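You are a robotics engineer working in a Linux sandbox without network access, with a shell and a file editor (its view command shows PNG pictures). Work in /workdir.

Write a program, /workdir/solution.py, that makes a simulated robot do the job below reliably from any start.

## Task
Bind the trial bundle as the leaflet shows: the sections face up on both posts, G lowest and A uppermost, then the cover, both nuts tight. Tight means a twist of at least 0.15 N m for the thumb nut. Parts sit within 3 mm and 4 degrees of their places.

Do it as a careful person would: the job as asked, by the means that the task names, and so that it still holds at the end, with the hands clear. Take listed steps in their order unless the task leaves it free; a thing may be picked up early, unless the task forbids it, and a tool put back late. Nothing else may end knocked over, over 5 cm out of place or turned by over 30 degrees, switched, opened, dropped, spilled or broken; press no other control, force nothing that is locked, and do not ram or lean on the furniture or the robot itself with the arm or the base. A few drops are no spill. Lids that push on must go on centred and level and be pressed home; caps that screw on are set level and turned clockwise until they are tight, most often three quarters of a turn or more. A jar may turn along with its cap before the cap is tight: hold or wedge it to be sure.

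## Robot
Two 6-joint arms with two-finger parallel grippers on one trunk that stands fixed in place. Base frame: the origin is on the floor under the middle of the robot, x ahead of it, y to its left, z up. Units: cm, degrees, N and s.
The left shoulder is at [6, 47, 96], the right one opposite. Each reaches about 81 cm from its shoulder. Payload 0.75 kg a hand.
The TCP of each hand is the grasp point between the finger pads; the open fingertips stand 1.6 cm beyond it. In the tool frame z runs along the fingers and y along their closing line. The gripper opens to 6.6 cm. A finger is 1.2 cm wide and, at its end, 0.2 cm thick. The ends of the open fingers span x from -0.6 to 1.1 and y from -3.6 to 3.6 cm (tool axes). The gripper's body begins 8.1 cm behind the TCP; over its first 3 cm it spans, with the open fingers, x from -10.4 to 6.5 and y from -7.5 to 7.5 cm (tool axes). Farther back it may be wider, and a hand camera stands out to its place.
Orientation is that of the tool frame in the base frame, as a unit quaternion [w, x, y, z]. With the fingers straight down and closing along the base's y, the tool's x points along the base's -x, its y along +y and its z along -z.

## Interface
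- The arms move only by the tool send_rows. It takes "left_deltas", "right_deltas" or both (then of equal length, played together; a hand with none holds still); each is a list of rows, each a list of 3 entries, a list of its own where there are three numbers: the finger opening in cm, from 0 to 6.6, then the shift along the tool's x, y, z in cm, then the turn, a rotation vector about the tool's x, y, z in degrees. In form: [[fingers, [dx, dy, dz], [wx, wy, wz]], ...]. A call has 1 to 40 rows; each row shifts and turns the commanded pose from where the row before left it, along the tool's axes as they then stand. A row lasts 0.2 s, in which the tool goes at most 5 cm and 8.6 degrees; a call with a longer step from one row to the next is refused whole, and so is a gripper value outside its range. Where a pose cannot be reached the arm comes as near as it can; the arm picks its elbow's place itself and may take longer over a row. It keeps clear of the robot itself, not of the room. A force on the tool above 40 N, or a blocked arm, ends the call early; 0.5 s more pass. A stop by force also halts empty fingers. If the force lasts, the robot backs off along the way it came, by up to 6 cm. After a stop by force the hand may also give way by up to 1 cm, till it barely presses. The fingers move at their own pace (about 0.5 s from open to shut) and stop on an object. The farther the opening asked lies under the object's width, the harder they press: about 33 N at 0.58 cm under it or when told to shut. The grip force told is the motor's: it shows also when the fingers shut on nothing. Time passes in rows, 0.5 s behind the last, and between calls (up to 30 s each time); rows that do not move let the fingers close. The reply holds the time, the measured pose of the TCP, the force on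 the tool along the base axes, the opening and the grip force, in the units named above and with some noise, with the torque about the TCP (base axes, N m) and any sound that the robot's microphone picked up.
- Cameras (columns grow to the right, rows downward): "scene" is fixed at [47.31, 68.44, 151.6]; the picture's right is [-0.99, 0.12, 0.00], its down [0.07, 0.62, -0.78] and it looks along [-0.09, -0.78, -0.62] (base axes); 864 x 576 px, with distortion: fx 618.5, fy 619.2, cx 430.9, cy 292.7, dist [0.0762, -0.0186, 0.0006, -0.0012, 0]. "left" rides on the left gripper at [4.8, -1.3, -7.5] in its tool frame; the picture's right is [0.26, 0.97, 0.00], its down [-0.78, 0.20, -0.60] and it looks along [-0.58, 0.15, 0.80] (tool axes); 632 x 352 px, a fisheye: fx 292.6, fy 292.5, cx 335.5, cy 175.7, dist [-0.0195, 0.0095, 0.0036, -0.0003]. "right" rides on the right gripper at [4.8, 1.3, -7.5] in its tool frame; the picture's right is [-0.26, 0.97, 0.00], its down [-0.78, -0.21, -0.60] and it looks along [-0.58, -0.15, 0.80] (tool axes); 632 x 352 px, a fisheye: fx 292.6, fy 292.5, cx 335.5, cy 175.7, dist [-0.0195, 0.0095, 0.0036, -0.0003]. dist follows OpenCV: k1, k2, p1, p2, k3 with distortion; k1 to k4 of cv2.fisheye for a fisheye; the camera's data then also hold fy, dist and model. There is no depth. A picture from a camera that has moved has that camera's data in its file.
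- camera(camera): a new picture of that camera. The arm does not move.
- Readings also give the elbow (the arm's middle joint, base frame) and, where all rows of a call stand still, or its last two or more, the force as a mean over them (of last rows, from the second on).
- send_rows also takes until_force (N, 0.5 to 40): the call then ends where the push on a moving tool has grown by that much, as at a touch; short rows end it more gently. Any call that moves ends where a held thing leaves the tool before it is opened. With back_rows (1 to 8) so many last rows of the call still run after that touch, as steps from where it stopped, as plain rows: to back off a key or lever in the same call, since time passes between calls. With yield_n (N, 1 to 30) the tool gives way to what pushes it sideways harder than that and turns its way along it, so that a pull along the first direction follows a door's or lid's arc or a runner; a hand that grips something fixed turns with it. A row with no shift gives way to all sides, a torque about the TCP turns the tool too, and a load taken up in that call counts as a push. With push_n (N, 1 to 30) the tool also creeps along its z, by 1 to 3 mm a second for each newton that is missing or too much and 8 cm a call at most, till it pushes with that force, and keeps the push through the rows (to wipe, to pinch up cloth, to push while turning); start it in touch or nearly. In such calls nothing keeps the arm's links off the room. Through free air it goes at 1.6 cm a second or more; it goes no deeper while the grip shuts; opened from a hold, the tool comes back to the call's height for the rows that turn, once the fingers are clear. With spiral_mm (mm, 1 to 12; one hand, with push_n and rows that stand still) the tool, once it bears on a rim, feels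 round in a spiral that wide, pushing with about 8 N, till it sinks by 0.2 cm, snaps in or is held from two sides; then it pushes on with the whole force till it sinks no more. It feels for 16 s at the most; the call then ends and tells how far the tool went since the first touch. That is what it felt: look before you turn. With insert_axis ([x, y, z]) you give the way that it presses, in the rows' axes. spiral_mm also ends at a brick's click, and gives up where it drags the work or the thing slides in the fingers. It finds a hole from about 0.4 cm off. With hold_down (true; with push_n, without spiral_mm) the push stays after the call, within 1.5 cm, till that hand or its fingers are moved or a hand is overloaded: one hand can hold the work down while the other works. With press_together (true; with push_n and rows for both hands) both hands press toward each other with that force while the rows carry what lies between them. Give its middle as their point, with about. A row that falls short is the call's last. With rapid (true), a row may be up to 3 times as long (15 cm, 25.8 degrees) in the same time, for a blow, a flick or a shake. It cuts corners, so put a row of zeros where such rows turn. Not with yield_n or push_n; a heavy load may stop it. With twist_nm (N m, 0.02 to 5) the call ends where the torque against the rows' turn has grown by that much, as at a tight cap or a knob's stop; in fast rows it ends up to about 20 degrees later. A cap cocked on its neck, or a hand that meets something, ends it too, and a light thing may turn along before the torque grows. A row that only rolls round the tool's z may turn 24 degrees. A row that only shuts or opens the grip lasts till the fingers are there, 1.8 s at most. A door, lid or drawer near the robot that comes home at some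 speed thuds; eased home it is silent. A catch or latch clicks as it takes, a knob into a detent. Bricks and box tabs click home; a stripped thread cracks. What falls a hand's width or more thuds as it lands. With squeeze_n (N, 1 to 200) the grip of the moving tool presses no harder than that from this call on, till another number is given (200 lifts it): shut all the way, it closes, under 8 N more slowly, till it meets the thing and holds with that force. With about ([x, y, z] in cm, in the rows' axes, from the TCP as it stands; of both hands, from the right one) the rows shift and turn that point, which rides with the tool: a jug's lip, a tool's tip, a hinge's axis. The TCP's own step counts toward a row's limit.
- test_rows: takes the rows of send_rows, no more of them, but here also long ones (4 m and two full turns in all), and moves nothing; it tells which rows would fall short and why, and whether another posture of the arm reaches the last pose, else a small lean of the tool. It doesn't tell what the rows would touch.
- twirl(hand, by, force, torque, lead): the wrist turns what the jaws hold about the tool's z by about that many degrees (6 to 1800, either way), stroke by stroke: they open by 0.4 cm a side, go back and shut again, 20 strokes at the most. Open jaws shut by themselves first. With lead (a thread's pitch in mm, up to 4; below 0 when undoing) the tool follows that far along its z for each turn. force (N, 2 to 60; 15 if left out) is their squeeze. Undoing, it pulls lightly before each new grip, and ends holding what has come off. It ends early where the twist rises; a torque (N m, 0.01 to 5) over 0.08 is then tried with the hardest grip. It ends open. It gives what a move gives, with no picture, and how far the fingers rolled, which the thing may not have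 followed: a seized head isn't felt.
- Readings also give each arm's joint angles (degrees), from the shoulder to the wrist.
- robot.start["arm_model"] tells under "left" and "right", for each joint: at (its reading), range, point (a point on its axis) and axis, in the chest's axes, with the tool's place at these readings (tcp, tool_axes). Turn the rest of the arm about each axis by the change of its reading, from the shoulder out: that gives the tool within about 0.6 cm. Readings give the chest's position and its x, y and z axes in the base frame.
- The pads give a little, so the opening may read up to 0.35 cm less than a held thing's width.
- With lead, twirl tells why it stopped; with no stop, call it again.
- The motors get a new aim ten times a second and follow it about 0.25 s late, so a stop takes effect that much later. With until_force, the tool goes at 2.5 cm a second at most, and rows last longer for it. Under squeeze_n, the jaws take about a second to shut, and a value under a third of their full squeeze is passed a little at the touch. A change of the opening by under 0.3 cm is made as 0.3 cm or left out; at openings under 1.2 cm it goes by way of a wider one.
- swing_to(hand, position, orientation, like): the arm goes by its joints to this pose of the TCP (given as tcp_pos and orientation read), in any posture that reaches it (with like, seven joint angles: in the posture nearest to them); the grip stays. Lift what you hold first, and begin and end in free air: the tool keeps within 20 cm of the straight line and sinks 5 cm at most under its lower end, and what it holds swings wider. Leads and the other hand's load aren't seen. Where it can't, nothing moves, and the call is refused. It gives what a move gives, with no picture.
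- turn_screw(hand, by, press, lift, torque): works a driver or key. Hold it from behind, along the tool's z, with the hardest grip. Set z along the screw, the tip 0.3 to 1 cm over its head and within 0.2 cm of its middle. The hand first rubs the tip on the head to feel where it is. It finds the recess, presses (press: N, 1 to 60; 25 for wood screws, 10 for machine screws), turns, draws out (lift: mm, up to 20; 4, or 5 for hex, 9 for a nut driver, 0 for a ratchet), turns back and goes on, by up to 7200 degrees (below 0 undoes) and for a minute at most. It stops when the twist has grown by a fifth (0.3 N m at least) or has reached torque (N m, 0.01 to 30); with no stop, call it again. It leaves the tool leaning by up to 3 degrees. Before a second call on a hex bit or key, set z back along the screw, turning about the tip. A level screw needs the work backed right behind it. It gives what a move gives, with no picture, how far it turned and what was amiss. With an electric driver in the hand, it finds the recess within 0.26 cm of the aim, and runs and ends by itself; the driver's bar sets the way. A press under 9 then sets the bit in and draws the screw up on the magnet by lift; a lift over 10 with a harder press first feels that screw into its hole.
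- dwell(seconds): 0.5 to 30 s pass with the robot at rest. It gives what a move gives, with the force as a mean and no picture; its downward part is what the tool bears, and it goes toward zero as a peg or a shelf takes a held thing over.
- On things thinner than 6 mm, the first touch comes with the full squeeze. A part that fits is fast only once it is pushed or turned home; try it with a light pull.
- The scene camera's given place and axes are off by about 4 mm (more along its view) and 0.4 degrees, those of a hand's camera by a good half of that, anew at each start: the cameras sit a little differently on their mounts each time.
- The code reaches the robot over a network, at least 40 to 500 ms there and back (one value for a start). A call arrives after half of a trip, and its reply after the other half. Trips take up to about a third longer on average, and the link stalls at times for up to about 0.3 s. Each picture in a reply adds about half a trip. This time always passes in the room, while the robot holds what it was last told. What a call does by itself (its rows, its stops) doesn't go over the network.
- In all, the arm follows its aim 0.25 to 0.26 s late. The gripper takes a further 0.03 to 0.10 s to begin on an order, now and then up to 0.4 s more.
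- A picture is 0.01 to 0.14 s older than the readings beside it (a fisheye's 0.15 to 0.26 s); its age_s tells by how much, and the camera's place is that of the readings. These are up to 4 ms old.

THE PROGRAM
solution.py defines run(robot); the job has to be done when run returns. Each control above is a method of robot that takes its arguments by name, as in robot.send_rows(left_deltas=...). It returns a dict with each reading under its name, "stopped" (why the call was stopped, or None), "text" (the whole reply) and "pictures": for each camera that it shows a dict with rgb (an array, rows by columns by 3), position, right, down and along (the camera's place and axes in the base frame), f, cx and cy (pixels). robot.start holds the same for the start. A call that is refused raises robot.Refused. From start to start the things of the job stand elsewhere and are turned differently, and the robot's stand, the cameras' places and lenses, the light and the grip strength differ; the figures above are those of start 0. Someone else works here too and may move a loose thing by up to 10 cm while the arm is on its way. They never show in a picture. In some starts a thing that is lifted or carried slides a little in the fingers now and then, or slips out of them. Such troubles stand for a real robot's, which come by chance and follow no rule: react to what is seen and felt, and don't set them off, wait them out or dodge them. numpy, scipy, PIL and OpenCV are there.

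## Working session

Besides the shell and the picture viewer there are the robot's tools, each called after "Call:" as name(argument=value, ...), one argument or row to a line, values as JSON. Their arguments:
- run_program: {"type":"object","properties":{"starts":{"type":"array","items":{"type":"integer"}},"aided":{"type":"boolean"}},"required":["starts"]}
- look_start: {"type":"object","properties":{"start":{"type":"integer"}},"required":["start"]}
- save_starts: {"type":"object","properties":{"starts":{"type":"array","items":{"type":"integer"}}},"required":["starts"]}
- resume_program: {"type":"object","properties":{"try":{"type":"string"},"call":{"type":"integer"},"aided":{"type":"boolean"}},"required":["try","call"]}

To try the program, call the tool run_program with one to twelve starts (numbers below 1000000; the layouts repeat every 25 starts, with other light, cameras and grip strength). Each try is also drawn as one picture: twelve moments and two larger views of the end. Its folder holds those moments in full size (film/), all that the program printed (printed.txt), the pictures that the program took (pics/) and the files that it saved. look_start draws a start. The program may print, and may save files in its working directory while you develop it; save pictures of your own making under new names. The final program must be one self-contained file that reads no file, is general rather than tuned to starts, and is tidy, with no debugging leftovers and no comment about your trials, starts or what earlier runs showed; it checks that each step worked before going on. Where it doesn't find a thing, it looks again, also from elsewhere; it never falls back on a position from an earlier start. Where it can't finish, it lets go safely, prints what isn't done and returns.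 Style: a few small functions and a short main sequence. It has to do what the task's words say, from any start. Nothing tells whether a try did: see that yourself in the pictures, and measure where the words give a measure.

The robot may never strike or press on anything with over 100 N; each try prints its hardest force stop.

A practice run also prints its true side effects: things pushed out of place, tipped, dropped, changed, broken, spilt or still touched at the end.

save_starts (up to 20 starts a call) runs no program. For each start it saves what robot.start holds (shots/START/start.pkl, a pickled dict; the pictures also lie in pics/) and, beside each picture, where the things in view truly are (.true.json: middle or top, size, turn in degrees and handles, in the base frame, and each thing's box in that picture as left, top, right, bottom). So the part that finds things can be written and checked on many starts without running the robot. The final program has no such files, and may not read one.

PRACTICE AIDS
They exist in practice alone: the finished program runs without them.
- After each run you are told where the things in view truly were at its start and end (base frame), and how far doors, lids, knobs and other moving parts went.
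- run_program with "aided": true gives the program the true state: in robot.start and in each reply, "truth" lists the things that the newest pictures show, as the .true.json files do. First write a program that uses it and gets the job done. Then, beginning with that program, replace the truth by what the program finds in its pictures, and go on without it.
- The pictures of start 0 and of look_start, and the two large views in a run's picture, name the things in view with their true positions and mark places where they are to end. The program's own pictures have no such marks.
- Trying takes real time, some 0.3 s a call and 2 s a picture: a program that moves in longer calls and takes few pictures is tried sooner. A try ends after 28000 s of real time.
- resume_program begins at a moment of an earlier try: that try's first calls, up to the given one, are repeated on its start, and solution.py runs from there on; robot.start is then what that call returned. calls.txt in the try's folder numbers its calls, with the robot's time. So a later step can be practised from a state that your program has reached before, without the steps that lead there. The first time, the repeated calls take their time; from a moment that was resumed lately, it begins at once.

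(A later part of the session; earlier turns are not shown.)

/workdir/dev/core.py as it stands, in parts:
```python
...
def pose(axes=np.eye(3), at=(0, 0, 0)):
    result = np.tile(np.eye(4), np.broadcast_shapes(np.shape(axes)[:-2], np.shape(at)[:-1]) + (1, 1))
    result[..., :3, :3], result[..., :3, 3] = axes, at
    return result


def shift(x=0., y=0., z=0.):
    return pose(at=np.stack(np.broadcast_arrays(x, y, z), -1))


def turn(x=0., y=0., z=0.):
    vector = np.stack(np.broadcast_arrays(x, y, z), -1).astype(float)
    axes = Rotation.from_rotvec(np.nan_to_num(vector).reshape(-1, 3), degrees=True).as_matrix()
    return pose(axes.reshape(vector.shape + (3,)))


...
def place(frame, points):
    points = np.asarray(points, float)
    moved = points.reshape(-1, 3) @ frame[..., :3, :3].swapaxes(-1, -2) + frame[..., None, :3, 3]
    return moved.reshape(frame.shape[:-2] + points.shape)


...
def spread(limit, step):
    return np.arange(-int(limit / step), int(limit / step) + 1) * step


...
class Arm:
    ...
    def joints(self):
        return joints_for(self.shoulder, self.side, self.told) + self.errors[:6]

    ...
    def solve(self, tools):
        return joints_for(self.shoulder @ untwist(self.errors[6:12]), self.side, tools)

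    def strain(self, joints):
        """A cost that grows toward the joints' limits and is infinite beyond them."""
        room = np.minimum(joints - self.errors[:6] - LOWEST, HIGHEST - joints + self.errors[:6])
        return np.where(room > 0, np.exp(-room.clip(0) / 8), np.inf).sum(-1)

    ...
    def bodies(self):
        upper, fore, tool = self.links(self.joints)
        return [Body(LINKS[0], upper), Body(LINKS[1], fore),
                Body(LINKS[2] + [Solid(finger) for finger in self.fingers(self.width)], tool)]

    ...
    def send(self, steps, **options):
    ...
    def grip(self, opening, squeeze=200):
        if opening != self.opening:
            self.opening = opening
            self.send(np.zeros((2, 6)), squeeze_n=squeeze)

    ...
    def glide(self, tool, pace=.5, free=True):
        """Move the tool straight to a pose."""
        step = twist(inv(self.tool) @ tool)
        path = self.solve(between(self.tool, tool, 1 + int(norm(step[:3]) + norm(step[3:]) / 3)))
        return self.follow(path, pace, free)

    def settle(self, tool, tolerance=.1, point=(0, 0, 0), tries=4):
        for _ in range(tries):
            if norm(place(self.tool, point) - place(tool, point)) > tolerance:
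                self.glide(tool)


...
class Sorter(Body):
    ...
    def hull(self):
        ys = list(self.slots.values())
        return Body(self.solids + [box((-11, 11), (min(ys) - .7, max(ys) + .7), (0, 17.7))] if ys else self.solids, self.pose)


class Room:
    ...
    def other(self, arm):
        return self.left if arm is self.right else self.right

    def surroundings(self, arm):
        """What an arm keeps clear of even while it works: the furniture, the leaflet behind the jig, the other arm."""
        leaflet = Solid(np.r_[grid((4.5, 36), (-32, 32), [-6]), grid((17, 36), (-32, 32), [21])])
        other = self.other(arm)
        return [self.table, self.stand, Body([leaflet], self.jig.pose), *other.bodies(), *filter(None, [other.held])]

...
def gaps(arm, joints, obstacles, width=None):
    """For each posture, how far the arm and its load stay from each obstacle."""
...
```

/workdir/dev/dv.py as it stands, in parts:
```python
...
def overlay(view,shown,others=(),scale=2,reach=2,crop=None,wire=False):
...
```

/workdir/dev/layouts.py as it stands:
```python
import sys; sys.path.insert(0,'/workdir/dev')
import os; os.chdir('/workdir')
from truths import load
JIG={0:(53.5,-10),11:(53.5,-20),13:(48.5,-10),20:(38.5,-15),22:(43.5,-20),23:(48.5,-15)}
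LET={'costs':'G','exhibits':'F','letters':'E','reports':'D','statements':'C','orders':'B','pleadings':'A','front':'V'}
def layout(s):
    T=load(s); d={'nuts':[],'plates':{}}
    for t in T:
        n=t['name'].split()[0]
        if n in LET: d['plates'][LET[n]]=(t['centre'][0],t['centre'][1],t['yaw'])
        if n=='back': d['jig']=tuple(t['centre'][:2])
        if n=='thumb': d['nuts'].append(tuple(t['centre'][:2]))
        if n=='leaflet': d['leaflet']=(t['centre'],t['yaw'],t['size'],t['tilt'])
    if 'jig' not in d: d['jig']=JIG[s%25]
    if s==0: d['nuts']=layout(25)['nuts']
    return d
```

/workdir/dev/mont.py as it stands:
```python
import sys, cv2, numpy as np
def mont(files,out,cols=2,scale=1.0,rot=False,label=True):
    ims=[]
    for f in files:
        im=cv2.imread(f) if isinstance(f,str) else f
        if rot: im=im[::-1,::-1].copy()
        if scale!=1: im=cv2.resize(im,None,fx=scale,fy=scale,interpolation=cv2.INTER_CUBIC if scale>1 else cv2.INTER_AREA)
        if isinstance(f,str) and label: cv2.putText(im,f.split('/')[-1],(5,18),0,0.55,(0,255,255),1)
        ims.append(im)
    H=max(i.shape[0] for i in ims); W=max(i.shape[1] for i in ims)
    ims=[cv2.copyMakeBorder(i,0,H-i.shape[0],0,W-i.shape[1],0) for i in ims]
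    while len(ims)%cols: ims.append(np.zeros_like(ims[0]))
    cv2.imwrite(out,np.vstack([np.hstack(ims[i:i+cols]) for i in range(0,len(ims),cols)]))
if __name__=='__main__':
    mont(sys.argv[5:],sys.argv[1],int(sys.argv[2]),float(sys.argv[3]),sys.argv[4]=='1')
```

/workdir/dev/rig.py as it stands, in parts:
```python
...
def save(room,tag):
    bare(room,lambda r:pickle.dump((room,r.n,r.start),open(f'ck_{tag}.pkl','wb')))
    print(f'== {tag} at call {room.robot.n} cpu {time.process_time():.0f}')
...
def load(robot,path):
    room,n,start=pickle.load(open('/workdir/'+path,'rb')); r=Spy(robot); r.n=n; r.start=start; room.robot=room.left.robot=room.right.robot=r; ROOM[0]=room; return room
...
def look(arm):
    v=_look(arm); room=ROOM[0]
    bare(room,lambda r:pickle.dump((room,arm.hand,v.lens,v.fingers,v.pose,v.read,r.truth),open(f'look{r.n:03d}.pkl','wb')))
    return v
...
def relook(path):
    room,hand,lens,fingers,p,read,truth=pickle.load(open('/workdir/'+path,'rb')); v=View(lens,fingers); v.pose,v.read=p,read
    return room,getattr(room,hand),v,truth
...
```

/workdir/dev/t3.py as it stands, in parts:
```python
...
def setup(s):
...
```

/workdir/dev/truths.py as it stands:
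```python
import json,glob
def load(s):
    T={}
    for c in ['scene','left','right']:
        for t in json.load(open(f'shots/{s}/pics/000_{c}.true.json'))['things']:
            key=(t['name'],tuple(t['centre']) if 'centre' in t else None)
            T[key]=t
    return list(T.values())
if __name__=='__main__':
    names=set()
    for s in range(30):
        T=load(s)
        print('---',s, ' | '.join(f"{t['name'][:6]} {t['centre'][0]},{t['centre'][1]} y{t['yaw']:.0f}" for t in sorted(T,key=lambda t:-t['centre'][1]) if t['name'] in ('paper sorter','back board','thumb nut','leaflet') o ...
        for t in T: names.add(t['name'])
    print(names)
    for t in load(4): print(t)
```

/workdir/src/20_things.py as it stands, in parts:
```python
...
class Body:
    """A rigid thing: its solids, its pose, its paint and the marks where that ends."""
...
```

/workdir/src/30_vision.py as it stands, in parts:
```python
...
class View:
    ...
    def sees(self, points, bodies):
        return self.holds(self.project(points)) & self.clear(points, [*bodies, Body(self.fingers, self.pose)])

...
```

View /workdir/view/m.png

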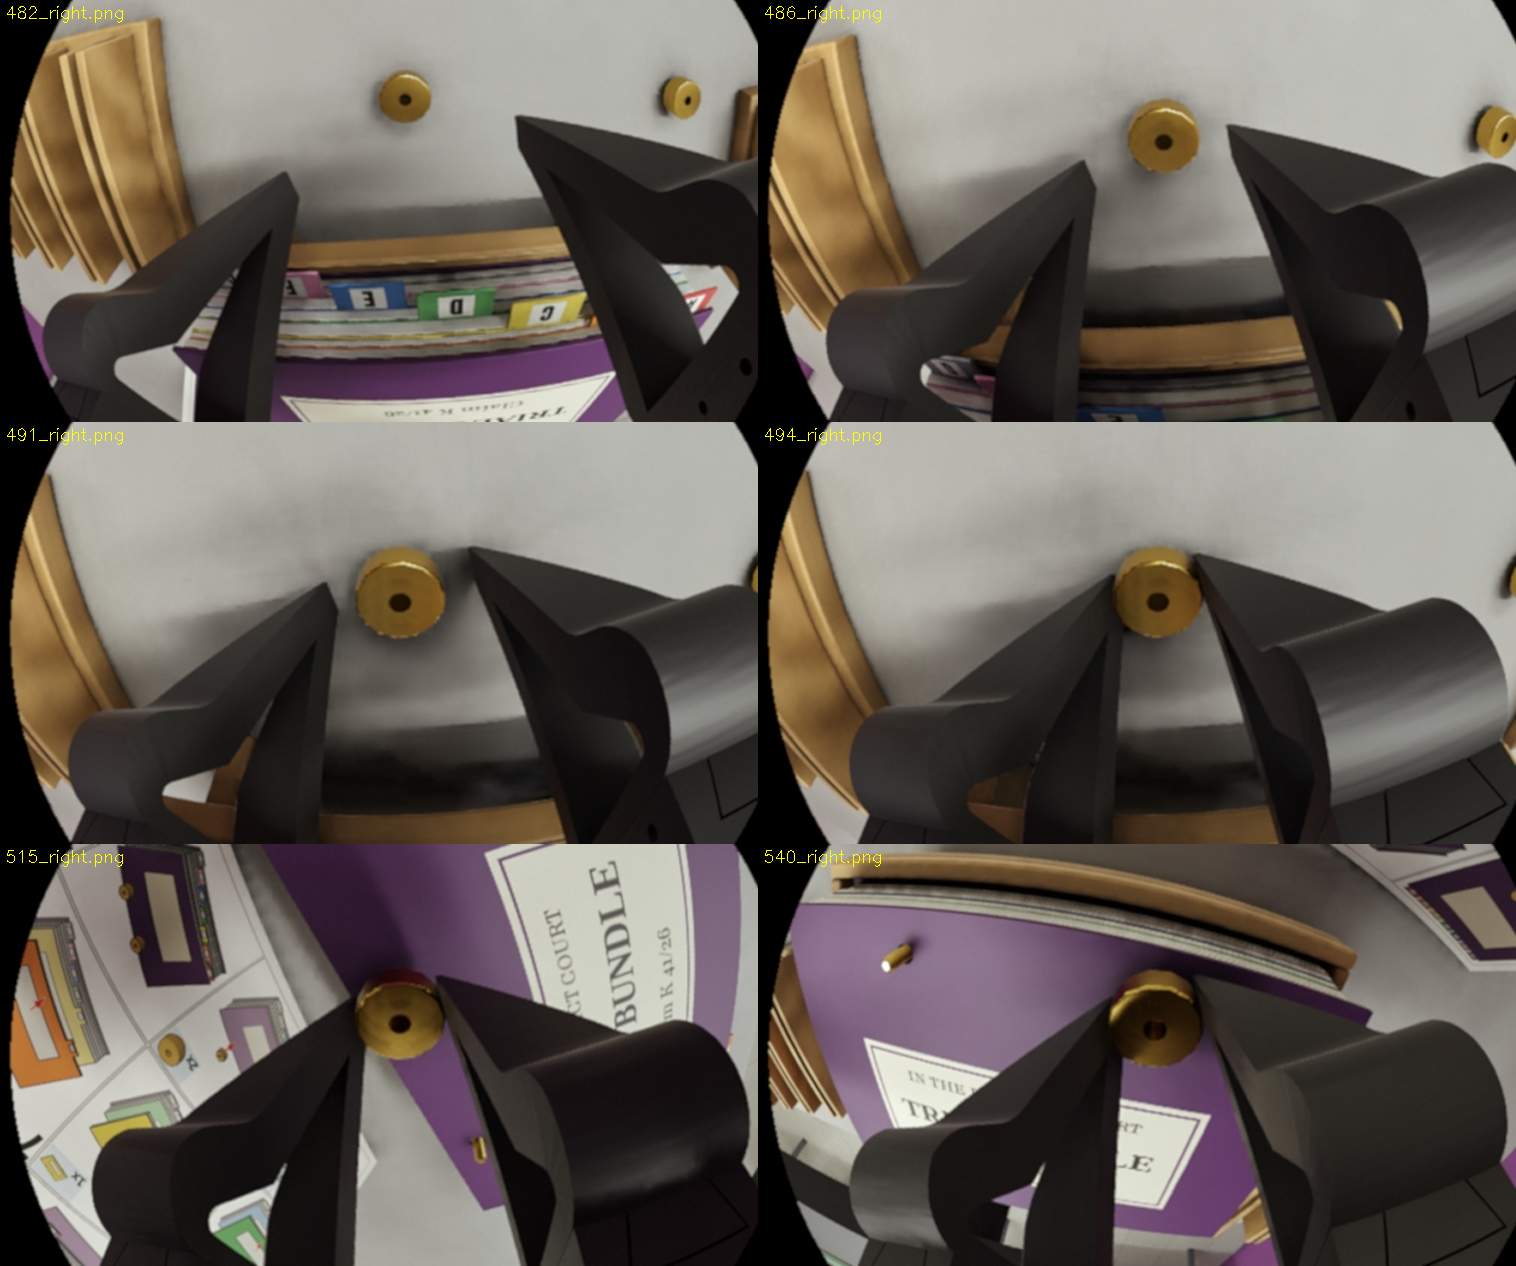

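```bash
cd /workdir; cat > solution.py <<'EOF'
import sys; sys.path.insert(0,'/workdir/dev')
from rig import *
def run(robot):
    room=load(robot,'runs/016_start2/ck_over.pkl'); arm=room.right; nut=arm.held
    def show(tag,pic=True):
        r=arm.reply
        if pic: arm.look()
        print(tag,[(t['centre'],t['yaw'],t['tilt'],t['foot_top_z']) for t in room.robot.truth if t['name'].startswith('thumb') and t['centre'][0]>50] if pic else '',nut.pose[:3,3]-seat[:3,3],'F',r['right_wrist_force'],'T',r['right_torque'][2],'w',arm.width,r['right_grasp_force'],'J6',arm.joints[5].round())
    try:
        seat=room.jig.pose@shift(0,-4,POST_TOP)
        arm.in_hand=inv(arm.tool)@shift(0,-.15)@nut.pose
        ax=pose(nut.pose[:3,:3]); yaw=np.degrees(np.arctan2(ax[1,0],ax[0,0]))
        at=lambda h,a=0: shift(*seat[:3,3])@shift(z=h)@turn(z=yaw+a)@inv(arm.in_hand)
        arm.glide(at(.5,60),.3); arm.settle(at(.5,60),.05)
        for h in 0,-.4,-.8:
            arm.glide(at(h,60),.08,False)
        for a in 15,-30:
            arm.glide(at(-.8,a),.6,False)
        show('seated')
        def roll(by,**o):
            n=int(abs(by)/ (8 if o else 20))+1
            st=np.zeros((n,6)); st[:,5]=by/n
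            arm.aim=arm.aim@turn(z=by)
            return arm.send(st,**o)
        for k in range(7):
            arm.grip(3.2); roll(-160-arm.joints[5]); arm.grip(0,15)
            for j in range(4):
                ok=roll(75,twist_nm=.25); show(f'k{k}.{j}',j==3 or not ok)
                if not ok: break
            if not ok: break
        save(room,'tight')
    except Exception: traceback.print_exc(file=sys.stdout)
EOF
```

```text
(no output)
```

Call:
resume_program(
  try="runs/016_start2",
  call=454,
  aided=true,
)

```text
start 2: the program ran to its end; ended at 818 s after 28 calls; force stops 0; side effects: none; picture: runs/018_start2/film.png
truly, at the start (base frame, cm): costs section middle [45.7, 8.5, 83.5], turned -164.0 degrees; exhibits section middle [41.9, -36.2, 83.5], turned -11.0 degrees; letters section middle [42.6, 19.1, 83.5], turned -164.0 degrees; reports section middle [39.7, -47.0, 83.5], turned -11.0 degrees; statements section middle [47.2, 3.2, 83.5], turned -164.0 degrees; orders section middle [40.8, -41.6, 83.5], turned -11.0 degrees; pleadings section middle [44.2, 13.8, 83.5], turned -164.0 degrees; front cover middle [38.6, -52.4, 83.1], turned -11.0 degrees; thumb nut middle [40.4, -6.1, 74.6], turned -70.0 degrees; thumb nut middle [40.5, -21.3, 74.6], turned -74.0 degrees; back board middle [53.5, -20.0, 82.7], turned -90.0 degrees; paper sorter middle [44.9, 11.2, 76.5], turned -74.0 degrees; paper sorter middle [40.3, -44.3, 76.5], turned -101.0 degrees
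truly, at the end (base frame, cm): costs section middle [52.7, -19.9, 80.5], turned -90.0 degrees; exhibits section middle [52.7, -20.0, 81.0], turned -90.0 degrees; letters section middle [52.8, -19.9, 81.6], turned -90.0 degrees; reports section middle [52.7, -19.9, 82.2], turned -90.0 degrees; statements section middle [52.7, -19.8, 82.8], turned -90.0 degrees; orders section middle [52.7, -19.8, 83.4], turned -90.0 degrees; pleadings section middle [52.7, -19.9, 83.8], turned -90.0 degrees; front cover middle [53.5, -19.9, 84.2], turned -90.0 degrees; thumb nut middle [40.4, -6.1, 74.6], turned -70.0 degrees; thumb nut middle [59.7, -23.9, 85.4], turned -12.0 degrees; back board middle [53.5, -19.9, 82.7], turned -90.0 degrees; leaflet middle [77.0, -27.4, 87.3], turned -100.0 degrees; paper sorter middle [44.6, 11.7, 76.5], turned -75.0 degrees; paper sorter middle [40.3, -44.3, 76.5], turned -101.0 degrees
seated [([59.6, -24.0, 85.4], -77.0, 0, [84.8, 86.1])] [-0.02 -0.01 -1.07] F [16.7, 7.6, 1.8] T 0.05 w 2.08 13.3 J6 33.0
k0.0  [ 0.34 -0.48 -0.68] F [-0.8, 0.2, -6.6] T 0.05 w 2.08 13.6 J6 -85.0
k0.1  [-0.28 -0.22 -0.88] F [-9.9, -2.4, -1.0] T 0.03 w 2.06 13.4 J6 -10.0
k0.2  [-0.29  0.39 -0.74] F [-2.9, 0.8, -5.4] T 0.07 w 2.06 13.4 J6 65.0
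k0.3 [([59.7, -24.1, 85.4], -2.0, 0, [84.7, 86.0])] [ 0.12  0.44 -0.78] F [-11.4, -3.0, -9.3] T 0.03 w 2.06 13.0 J6 140.0
  STOP 479 send_rows stopped in row 9 (right hand): the held thing left the tool; the commanded pose is now the measured one
k1.0 [([59.7, -23.9, 85.4], -12.0, 0, [84.7, 86.0])] [ 1.1  -1.27  0.01] F [10.3, 4.2, 1.3] T 0.05 w 0.0 17.1 J6 -99.0
== tight at call 482 cpu 1
```

```bash
cd /workdir; grep -E "^#|right_tcp_pos|right_joint|right_wrist|right_gripper|stopped|sound" runs/018_start2/replies.txt | cut -c1-150 | tail -75; ls runs/018_start2/pics; python dev/mont.py view/m.png 3 1 0 runs/018_start2/pics/*_right.png
```

```text
right_joint angles: [21.8, 56.1, 0.0, 36.7, 3.5, 86.1, 34.2]
#466 look<look<show camera {'camera': 'right'}
#467 send<grip<run send_rows {'right_deltas': 2, 'squeeze_n': 200}
right_tcp_pos: [59.99, -24.18, 86.29]
right_wrist_force: [17.7, 6.6, 0.4]
right_gripper_width: 3.18
right_joint angles: [21.8, 56.1, 0.0, 36.9, 3.3, 85.8, 34.3]
#468 send<roll<run send_rows {'right_deltas': 10}
right_tcp_pos: [60.01, -24.24, 86.25]
right_wrist_force: [15.5, 6.2, -0.4]
right_gripper_width: 3.18
right_joint angles: [21.8, 56.1, 0.0, 37.0, 3.1, 85.7, -157.9]
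#469 send<grip<run send_rows {'right_deltas': 2, 'squeeze_n': 15}
right_tcp_pos: [59.88, -24.15, 86.4]
right_wrist_force: [-11.0, -2.6, -3.2]
right_gripper_width: 2.1
right_joint angles: [21.8, 56.0, 0.0, 36.8, 3.3, 86.2, -158.7]
#470 send<roll<run send_rows {'right_deltas': 10, 'twist_nm': 0.25}
right_tcp_pos: [59.85, -24.36, 86.75]
right_wrist_force: [-0.8, 0.2, -6.6]
right_gripper_width: 2.08
right_joint angles: [21.7, 56.0, 0.0, 36.3, 3.3, 87.0, -84.2]
#471 send<roll<run send_rows {'right_deltas': 10, 'twist_nm': 0.25}
right_tcp_pos: [59.6, -24.13, 86.55]
right_wrist_force: [-9.9, -2.4, -1.0]
right_gripper_width: 2.06
right_joint angles: [22.0, 55.9, 0.0, 36.8, 3.3, 87.0, -9.2]
#472 send<roll<run send_rows {'right_deltas': 10, 'twist_nm': 0.25}
right_tcp_pos: [59.64, -23.89, 86.7]
right_wrist_force: [-2.9, 0.8, -5.4]
right_gripper_width: 2.06
right_joint angles: [22.1, 55.8, 0.0, 36.7, 3.6, 86.8, 66.1]
#473 send<roll<run send_rows {'right_deltas': 10, 'twist_nm': 0.25}
right_tcp_pos: [59.72, -24.0, 86.66]
right_wrist_force: [-11.4, -3.0, -9.3]
right_gripper_width: 2.06
right_joint angles: [22.0, 55.5, 0.0, 37.3, 3.5, 86.1, 140.8]
#474 look<look<show dwell {'seconds': 0.5}
right_tcp_pos: [59.72, -24.0, 86.66]
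right_wrist_force: [-12.0, -4.5, -9.1]
right_gripper_width: 2.06
right_joint angles: [22.0, 55.5, 0.0, 37.3, 3.5, 86.1, 140.9]
#475 look<look<show camera {'camera': 'right'}
#476 send<grip<run send_rows {'right_deltas': 2, 'squeeze_n': 200}
right_tcp_pos: [59.92, -24.23, 86.72]
right_wrist_force: [-5.7, -1.4, -2.7]
right_gripper_width: 3.17
right_joint angles: [21.8, 55.5, 0.0, 37.1, 3.4, 86.0, 141.0]
#477 send<roll<run send_rows {'right_deltas': 15}
right_tcp_pos: [60.11, -24.19, 86.97]
right_wrist_force: [12.0, 4.8, 1.3]
right_gripper_width: 3.17
right_joint angles: [21.8, 55.5, 0.0, 36.7, 3.2, 86.0, -157.9]
#478 send<grip<run send_rows {'right_deltas': 2, 'squeeze_n': 15}
right_tcp_pos: [60.11, -24.12, 87.05]
right_wrist_force: [15.8, 6.2, 3.8]
right_gripper_width: 2.06
right_joint angles: [21.8, 55.5, 0.0, 36.5, 3.3, 86.0, -158.5]
#479 send<roll<run send_rows {'right_deltas': 10, 'twist_nm': 0.25}
right_tcp_pos: [60.4, -25.21, 87.33]
right_wrist_force: [-12.4, -4.8, -2.2]
right_gripper_width: 0.0
right_joint angles: [21.0, 55.4, 0.0, 36.2, 2.4, 86.8, -97.8]
stopped in row 9 (right hand): the held thing left the tool; the commanded pose is now the measured one
#480 resume<send<roll swing_to {'hand': 'right', 'position': [60.805788671089346, -25.089624641285848, 89.20152175013195], 'orientation': [-0.03694851
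right_tcp_pos: [60.52, -25.19, 87.44]
right_wrist_force: [10.3, 4.2, 1.3]
right_gripper_width: 0.0
right_joint angles: [21.0, 55.4, 0.0, 35.9, 2.4, 86.9, -97.9]
#481 look<look<show dwell {'seconds': 0.5}
right_tcp_pos: [60.52, -25.19, 87.42]
right_wrist_force: [10.8, 3.9, 1.3]
right_gripper_width: 0.0
right_joint angles: [21.0, 55.4, 0.0, 35.9, 2.4, 86.8, -97.9]
#482 look<look<show camera {'camera': 'right'}
506_left.json
506_left.png
518_right.json
518_right.png
527_right.json
527_right.png
535_right.json
535_right.png
```

View /workdir/view/m.png

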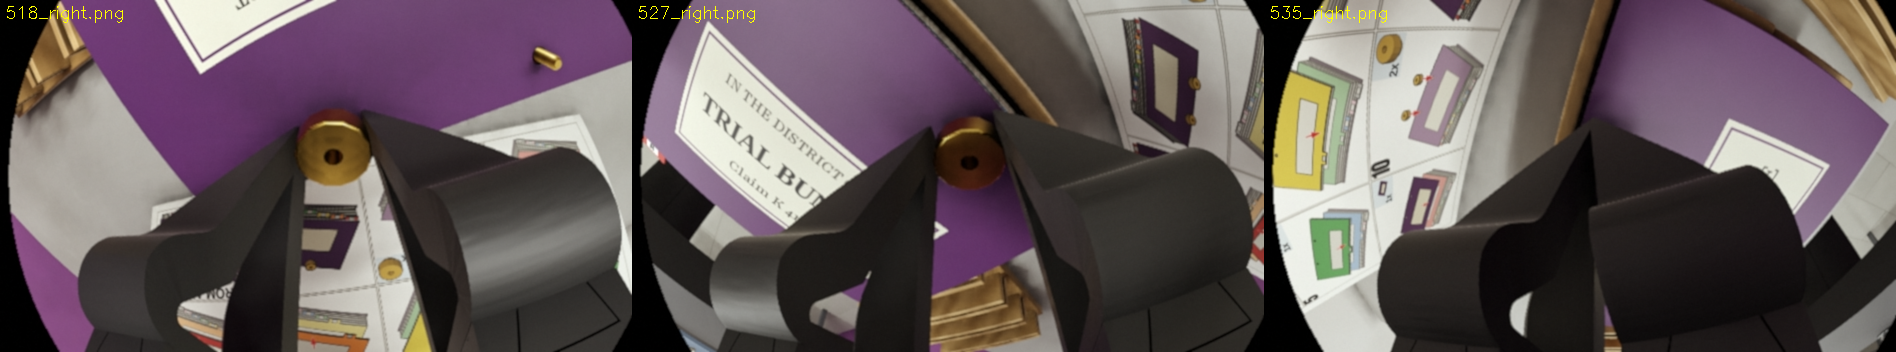

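```bash
cd /workdir
cat > dev/n1.py <<'EOF'
from t3 import *
PAD=np.array([.15,0,1.05])
def pinch(yaw,tilt):
    t=np.radians(tilt)
    return shift(z=.2+.55*np.cos(t)+.65*abs(np.sin(t)))@turn(z=yaw)@turn(y=180+tilt)@shift(*-PAD)
for s in range(25):
    room=setup(s); room.stack+=room.plates
    for so in room.sorters: so.slots={}
    L=layout(s); out=[]
    jig=Body([box((-15.1,2.5),(-11.8,11.8),(-1.5,room.height)),box((-12,1),(-9.7,9.7),(-6.2,-1.5))],room.jig.pose)
    tilts=spread(45,5); yaws=np.arange(0,360,10); Yw,Tl=np.meshgrid(yaws,tilts)
    tools=pinch(Yw.ravel(),Tl.ravel())
    def ok(arm,frame,extra=()):
        q=arm.solve(frame@tools); good=np.isfinite(arm.strain(q))&(q[:,2]>40)
        obs=[room.stand,room.surroundings(arm)[2],*[x.hull() for x in room.sorters],*extra]
        g=gaps(arm,q,obs,3.4).min(-1)>.5
        g&=gaps(arm,q,[room.table],3.4).min(-1)>0
        return (good&g).reshape(Yw.shape)
    seat=[ok(room.right,room.jig.pose@shift(0,y,room.height+1.2),[jig]) for y in(-4,4)]
    rng=lambda m:f"{tilts[m.any(1)].tolist()[:1]+tilts[m.any(1)].tolist()[-1:]}"
    line=f"{s} jig{L['jig']} seatmax {[int(m.sum(1).max()*10) for m in seat]}"
    for n in room.nuts:
        o=[jig]+[m for m in room.nuts if m is not n]
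        r=ok(room.right,n.pose,o); l=ok(room.left,n.pose,o)
        line+=f" | {(n.pose[:2,3]-L['jig']).round()} R{r.sum()} L{l.sum()} both {[int((r.any(1)&m.any(1)).sum()) for m in seat]}"
    print(line)
EOF
cd dev; python n1.py
```

```text
0 jig(53.5, -10) seatmax [130, 90] | [  4. -15.] R12 L0 both [1, 0] | [-15. -13.] R246 L0 both [12, 7]
1 jig(48.5, -25.0) seatmax [350, 340] | [-10.   9.] R34 L0 both [9, 9] | [-11.  -6.] R39 L0 both [11, 11]
2 jig(53.5, -20.0) seatmax [160, 130] | [-13.  14.] R110 L39 both [17, 13] | [-13.  -1.] R86 L0 both [14, 12]
3 jig(48.5, -15.0) seatmax [350, 150] | [-17.  -6.] R198 L0 both [18, 15] | [-4. 15.] R0 L13 both [0, 0]
4 jig(43.5, -20.0) seatmax [350, 340] | [-12.   8.] R48 L15 both [9, 9] | [-14.  -5.] R33 L0 both [6, 6]
5 jig(48.5, -25.0) seatmax [350, 340] | [-16.  12.] R217 L54 both [18, 18] | [-11. -14.] R53 L0 both [12, 12]
6 jig(48.5, -25.0) seatmax [350, 340] | [-10.   1.] R35 L0 both [10, 10] | [-11. -11.] R67 L0 both [11, 11]
7 jig(43.5, -25.0) seatmax [350, 350] | [-10. -14.] R16 L0 both [5, 5] | [ -3. -15.] R11 L0 both [4, 4]
8 jig(48.5, -15.0) seatmax [350, 150] | [-12.  -3.] R64 L0 both [13, 12] | [-17.  11.] R200 L153 both [18, 15]
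9 jig(53.5, -20.0) seatmax [160, 130] | [ 4. 17.] R0 L0 both [0, 0] | [-19.  -3.] R372 L0 both [17, 13]
10 jig(43.5, -20.0) seatmax [350, 340] | [-13.  10.] R59 L22 both [11, 11] | [  7. -16.] R10 L0 both [4, 4]
11 jig(53.5, -20) seatmax [160, 130] | [-10.   5.] R36 L0 both [10, 10] | [-10.  13.] R0 L0 both [0, 0]
12 jig(38.5, -15.0) seatmax [340, 340] | [-12. -12.] R11 L0 both [5, 5] | [-20.  11.] R0 L0 both [0, 0]
13 jig(48.5, -10) seatmax [160, 130] | [-15.   2.] R136 L63 both [17, 11] | [-12. -13.] R123 L0 both [14, 11]
14 jig(43.5, -20.0) seatmax [350, 340] | [-9.  4.] R8 L0 both [4, 4] | [-15.  -3.] R30 L0 both [5, 5]
15 jig(43.5, -15.0) seatmax [340, 350] | [-14.  -3.] R33 L0 both [5, 5] | [-10.  12.] R59 L79 both [10, 10]
16 jig(43.5, -20.0) seatmax [350, 340] | [-17.   0.] R32 L0 both [3, 3] | [-14.  11.] R80 L49 both [14, 14]
17 jig(43.5, -20.0) seatmax [350, 340] | [-15.   2.] R32 L0 both [5, 5] | [-12.  -3.] R37 L0 both [8, 8]
18 jig(48.5, -15.0) seatmax [350, 150] | [-3. 16.] R0 L4 both [0, 0] | [-17.  12.] R246 L184 both [18, 15]
19 jig(53.5, -20.0) seatmax [160, 130] | [-13.  15.] R41 L7 both [16, 12] | [  8. -16.] R30 L0 both [12, 12]
20 jig(38.5, -15) seatmax [340, 340] | [-15.   4.] R0 L0 both [0, 0] | [ -1. -16.] R30 L0 both [8, 8]
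21 jig(43.5, -20.0) seatmax [350, 340] | [-12.   6.] R49 L7 both [9, 9] | [  8. -16.] R0 L0 both [0, 0]
22 jig(43.5, -20) seatmax [350, 340] | [-1. 16.] R7 L9 both [4, 4] | [-12.   8.] R51 L16 both [9, 9]
23 jig(48.5, -15) seatmax [350, 150] | [-17. -10.] R207 L0 both [18, 15] | [-12.   1.] R65 L9 both [13, 12]
24 jig(43.5, -20.0) seatmax [350, 340] | [-21. -14.] R77 L0 both [16, 16] | [-20.  -9.] R63 L0 both [15, 15]
```

```bash
cd /workdir; cat > dev/n2.py <<'EOF'
from t3 import *
from truths import load
ims=[]
for s in (0,3,9,11,12,18,20,21):
    room=setup(s); im=np.full((560,400,3),255,np.uint8)
    P=lambda p:np.stack([(p[...,0]-0)*4.6,(60-p[...,1])*4.6],-1).astype(np.int32)
    def poly(b,c):
        for so in b.solids: cv2.polylines(im,[cv2.convexHull(P(place(b.pose,so.points)))],True,c,1)
    poly(room.jig,(0,100,200)); poly(room.stand,(0,0,0))
    for so in room.sorters: poly(so,(0,160,0))
    for n in room.nuts: poly(n,(255,0,0))
    L=layout(s)
    if 'leaflet' in L:
        c,yaw,size,tilt=L['leaflet']; poly(Body([box((-size[0]/2,size[0]/2),(-9,9),(0,1))],shift(c[0],c[1],74)@turn(z=yaw)),(200,0,200))
    for y in(47,-47): cv2.circle(im,tuple(P(np.array([6,y]))),4,(0,0,255),-1); cv2.circle(im,tuple(P(np.array([6,y]))),int(58*4.6),(180,180,255),1)
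    cv2.putText(im,str(s),(5,20),0,.7,(0,0,0)); ims.append(im)
    print(s,L.get('leaflet'),[ (t['size']) for t in load(s) if t['name'].startswith('paper')][:1])
mont(ims,'/workdir/view/m.png',4)
EOF
cd dev; python n2.py
```

```text
0 None [[20.0, 16.0, 5.0]]
3 None [[20.0, 16.0, 5.0]]
9 None [[20.0, 16.0, 5.0]]
11 None [[20.0, 16.0, 5.0]]
12 ([69.0, -15.8, 87.3], -85.0, [42.0, 19.3, 26.5], 0) [[20.0, 16.0, 5.0]]
18 None [[20.0, 16.0, 5.0]]
20 None [[20.0, 16.0, 5.0]]
21 None [[20.0, 16.0, 5.0]]
```

View /workdir/view/m.png

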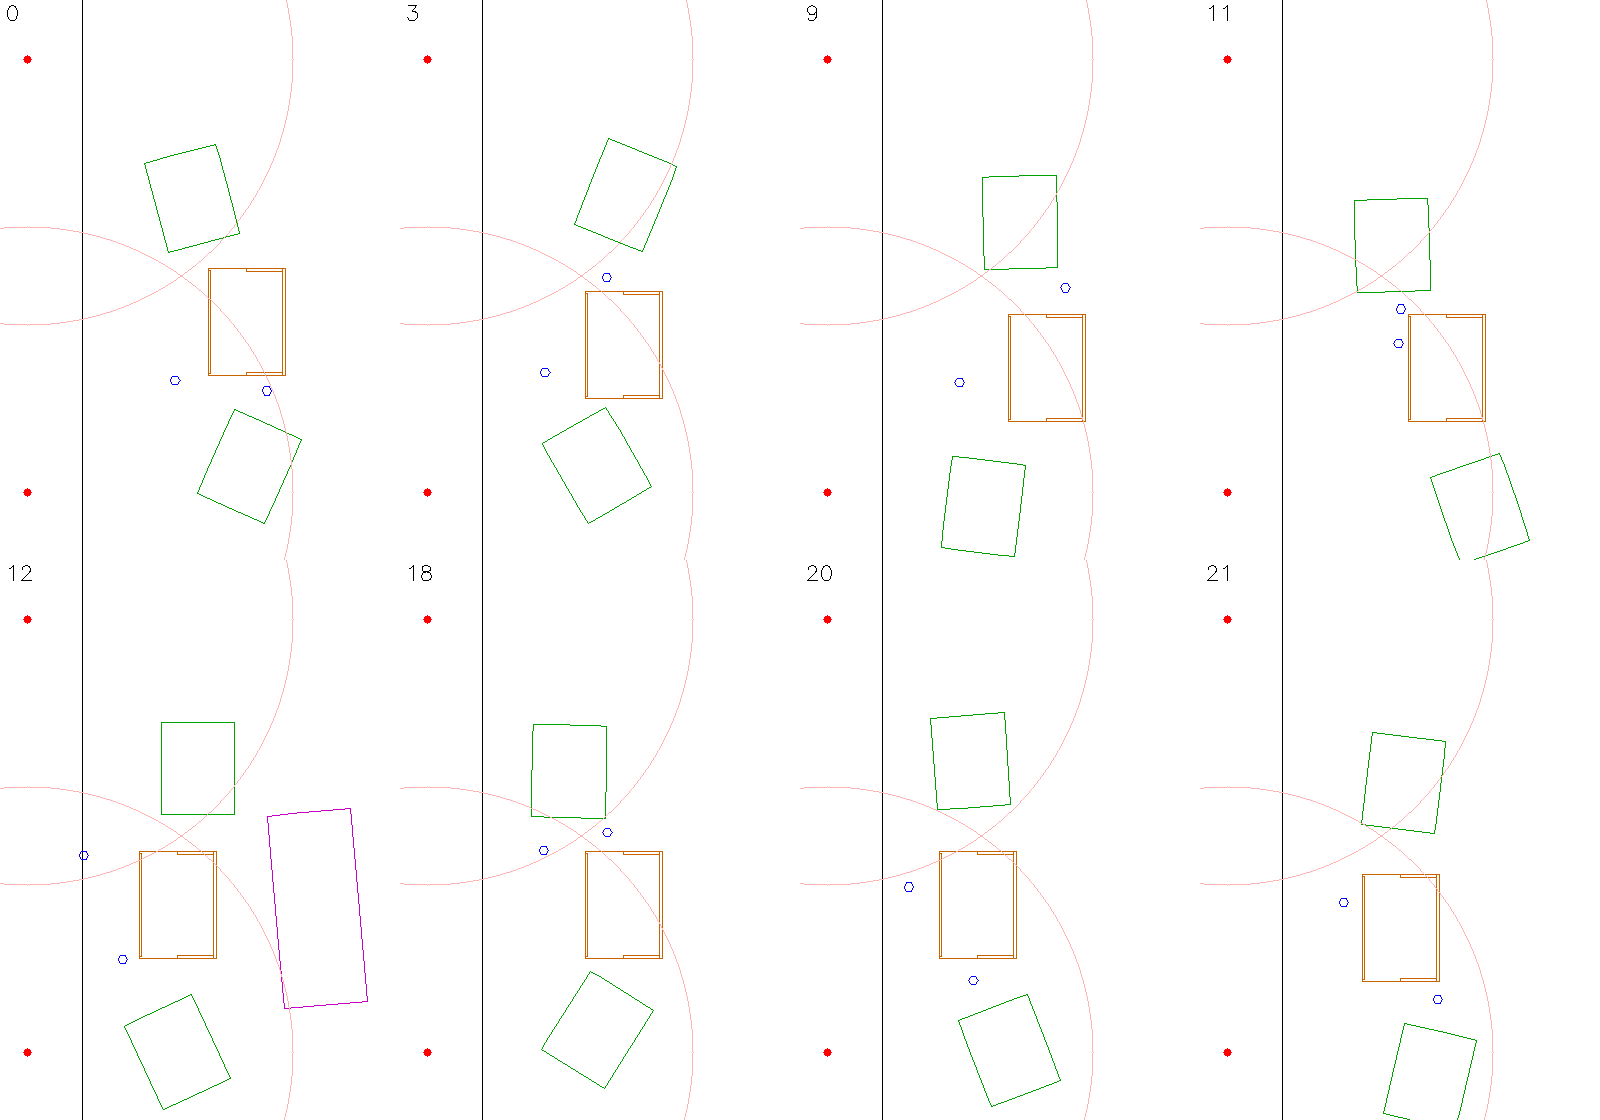

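```bash
cd /workdir; cat > dev/n3.py <<'EOF'
from t3 import *
PAD=np.array([.15,0,1.05])
def pinch(yaw,tilt,roll):
    t=np.radians(tilt)
    return shift(z=.25+.55*np.cos(t)+.65*abs(np.sin(t))+abs(roll)*.015)@turn(z=yaw)@turn(x=roll)@turn(y=180+tilt)@shift(*-PAD)
rnd=np.random.default_rng(0)
Yw,Tl,Rl=rnd.uniform([0,-60,-20],[360,60,20],(30000,3)).T; tools=pinch(Yw,Tl,Rl)
for s in eval(sys.argv[1]):
  for full in (1,0):
    room=setup(s)
    if full:
        room.stack+=room.plates
        for so in room.sorters: so.slots={}
    L=layout(s)
    jig=Body([box((-15.1,1.6),(-10.9,10.9),(-1.5,room.height)),box((-14.4,2.4),(-11.7,11.7),(-1.5,.7)),box((-12,1),(-9.7,9.7),(-6.2,-1.5)),box((-.3,.3),(-4.3,4.3),(0,5.3))],room.jig.pose)
    line=f"{s} {'full' if full else 'bare'}"
    for n in room.nuts:
        line+=f" | {(n.pose[:2,3]-L['jig']).round()}"
        for arm in room.right,room.left:
            q=arm.solve(n.pose@tools); i=np.flatnonzero(np.isfinite(arm.strain(q))&(q[:,2]>33))[:4000]
            if not len(i): continue
            obs=[room.stand,room.surroundings(arm)[2],*[x.hull() for x in room.sorters],jig]
            g=gaps(arm,q[i],obs,3.4).min(-1)
            pts=np.concatenate([x.points for x in LINKS[2]]); g=np.minimum(g,place(n.pose@tools[i],pts)[...,2].min(-1)-74)
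            b=np.argmax(np.minimum(g,2)-abs(Rl[i])/40-abs(Tl[i])/150); j=i[b]
            if g[b]>-1: line+=f" {arm.hand[0]} {g[b]:.1f} t{Tl[j]:.0f} r{Rl[j]:.0f} e{q[j,2]:.0f}"
    print(line,flush=True)
EOF
cd dev; python n3.py '[0,3,7,9,10,11,12,14,18,20,21,22]'
cat > n4.py <<'EOF'
from rig import *
ims=[]
for f in sorted(glob.glob('/workdir/runs/015_start2/look*.pkl')):
    room,arm,v,truth=relook(f[9:])
    if arm.hand=='left': print(f, v.pose[:3,3])
EOF
ls ../runs/015_start2/pics | head -20; ls ../runs/015_start2/film
```

```text
0 full | [  4. -15.] r 1.3 t-14 r1 e61 | [-15. -13.] r 2.0 t10 r1 e117
0 bare | [  4. -15.] r 0.7 t-0 r-0 e54 | [-15. -13.] r 2.2 t-2 r-0 e109
3 full | [-17.  -6.] r 2.2 t7 r-1 e118 l 1.3 t-48 r2 e49 | [-4. 15.] r 0.8 t-6 r19 e38 l 1.4 t-15 r3 e52
3 bare | [-17.  -6.] r 2.4 t-0 r-0 e117 l 1.3 t-48 r2 e49 | [-4. 15.] r 1.6 t-8 r19 e40 l 1.8 t-10 r17 e61
7 full | [-10. -14.] r 1.6 t-14 r-5 e139 | [ -3. -15.] r 1.1 t-11 r-1 e125
7 bare | [-10. -14.] r 1.0 t-46 r-12 e150 | [ -3. -15.] r 0.7 t6 r15 e106
9 full | [ 4. 17.] r -0.6 t-33 r-17 e43 | [-19.  -3.] r 2.1 t-0 r-0 e116
9 bare | [ 4. 17.] r -0.5 t-39 r2 e55 | [-19.  -3.] r 3.1 t-0 r-0 e116
10 full | [-13.  10.] r 2.0 t-23 r2 e108 l 2.1 t-21 r-5 e45 | [  7. -16.] r 1.3 t-17 r-0 e105
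10 bare | [-13.  10.] r 2.1 t-5 r0 e101 l 2.1 t-18 r0 e43 | [  7. -16.] r 0.8 t-1 r-2 e95
11 full | [-10.   5.] r 1.9 t-45 r3 e114 l -0.0 t-49 r-2 e50 | [-10.  13.] r 0.6 t-15 r2 e48 l 0.7 t-19 r10 e40
11 bare | [-10.   5.] r 1.9 t-45 r3 e114 | [-10.  13.] r 0.7 t-51 r7 e109
12 full | [-12. -12.] r 1.5 t-11 r17 e144 | [-20.  11.] r -0.7 t-16 r1 e91 l -0.7 t-16 r1 e64
12 bare | [-12. -12.] r 1.4 t-5 r0 e137 | [-20.  11.] r -0.6 t15 r-3 e89 l -0.6 t15 r-3 e68
14 full | [-9.  4.] r 1.1 t-48 r2 e125 l 1.0 t-47 r-19 e49 | [-15.  -3.] r 1.8 t-14 r-1 e128
14 bare | [-9.  4.] r 1.1 t-48 r2 e125 l 1.0 t-47 r-19 e49 | [-15.  -3.] r 2.7 t4 r0 e122
18 full | [-3. 16.] r 0.5 t-12 r15 e39 l 0.9 t-8 r-2 e42 | [-17.  12.] r 2.7 t2 r-0 e77 l 2.4 t-1 r-1 e54
18 bare | [-3. 16.] r 0.0 t17 r0 e51 l -0.9 t29 r13 e43 | [-17.  12.] r 2.0 t3 r0 e82 l 2.0 t3 r0 e51
20 full | [-15.   4.] r -0.0 t-1 r-2 e109 l -0.0 t-5 r4 e42 | [ -1. -16.] r 1.6 t-15 r-0 e120
20 bare | [-15.   4.] r 1.2 t-2 r1 e107 l 1.0 t-2 r8 e42 | [ -1. -16.] r 2.0 t2 r-14 e130
21 full | [-12.   6.] r 2.0 t-23 r2 e116 l 1.9 t-33 r-4 e43 | [  8. -16.] r 0.5 t-17 r-0 e102
21 bare | [-12.   6.] r 2.2 t-11 r-3 e109 l 1.9 t-33 r-4 e43 | [  8. -16.] r 0.5 t13 r-3 e96
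22 full | [-1. 16.] r 1.6 t-12 r7 e41 l 1.6 t-13 r4 e40 | [-12.   8.] r 2.2 t-28 r-2 e108 l 1.9 t-26 r-1 e40
22 bare | [-1. 16.] r 1.6 t1 r10 e68 l 1.4 t-1 r18 e38 | [-12.   8.] r 2.1 t-11 r-3 e103 l 2.1 t-26 r-1 e40
221_left.json
221_left.png
226_right.json
226_right.png
239_left.json
239_left.png
242_left.json
242_left.png
249_left.json
249_left.png
253_left.json
253_left.png
260_left.json
260_left.png
263_left.json
263_left.png
267_left.json
267_left.png
271_left.json
271_left.png
00_0s.png
01_29s.png
02_69s.png
03_94s.png
04_127s.png
05_167s.png
06_233s.png
07_292s.png
08_364s.png
09_449s.png
10_592s.png
11_728s.png
```

```bash
cd /workdir; cat > dev/n4.py <<'EOF'
from rig import *
ims=[]
for f in sorted(glob.glob('/workdir/runs/01[45]_start2/look*.pkl')):
    room,arm,v,truth=relook(f[9:]); o=room.other(arm)
    b=o.bodies()[2]; pts=np.concatenate([place(b.pose,s.points) for s in b.solids])
    fr=v.sees(pts,[]).mean(); d=norm(b.pose[:3,3]-v.pose[:3,3])
    if fr>.6 and d<45: ims.append((fr,f,overlay(v,[],wire=[b],scale=1.5,gamma=.5)))
print([(round(a,2),f[-11:]) for a,f,_ in ims])
mont([i[2] for i in ims[::max(1,len(ims)//4)][:4]],'/workdir/view/m.png',2)
EOF
cd dev; python n4.py; cd ..; ls runs/0*_start12/pics | head -60; python dev/mont.py view/m2.png 2 1 0 shots/12/pics/*.png
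```

```text
[(np.float64(0.65), 'look122.pkl'), (np.float64(0.66), 'look183.pkl'), (np.float64(0.71), 'look231.pkl')]
runs/007_start12/pics:
000_left.json
000_left.png
000_right.json
000_right.png
000_scene.json
000_scene.png

runs/008_start12/pics:
000_left.json
000_left.png
000_right.json
000_right.png
000_scene.json
000_scene.png
008_scene.json
008_scene.png
013_right.json
013_right.png
017_right.json
017_right.png
021_right.json
021_right.png
025_right.json
025_right.png
029_right.json
029_right.png
033_right.json
033_right.png
037_right.json
037_right.png
041_right.json
041_right.png
050_left.json
050_left.png
053_left.json
053_left.png
057_left.json
057_left.png
061_left.json
061_left.png

runs/009_start12/pics:
000_left.json
000_left.png
000_right.json
000_right.png
000_scene.json
000_scene.png

runs/010_start12/pics:
000_left.json
000_left.png
000_right.json
000_right.png
000_scene.json
000_scene.png
028_right.json
028_right.png
029_scene.json
```

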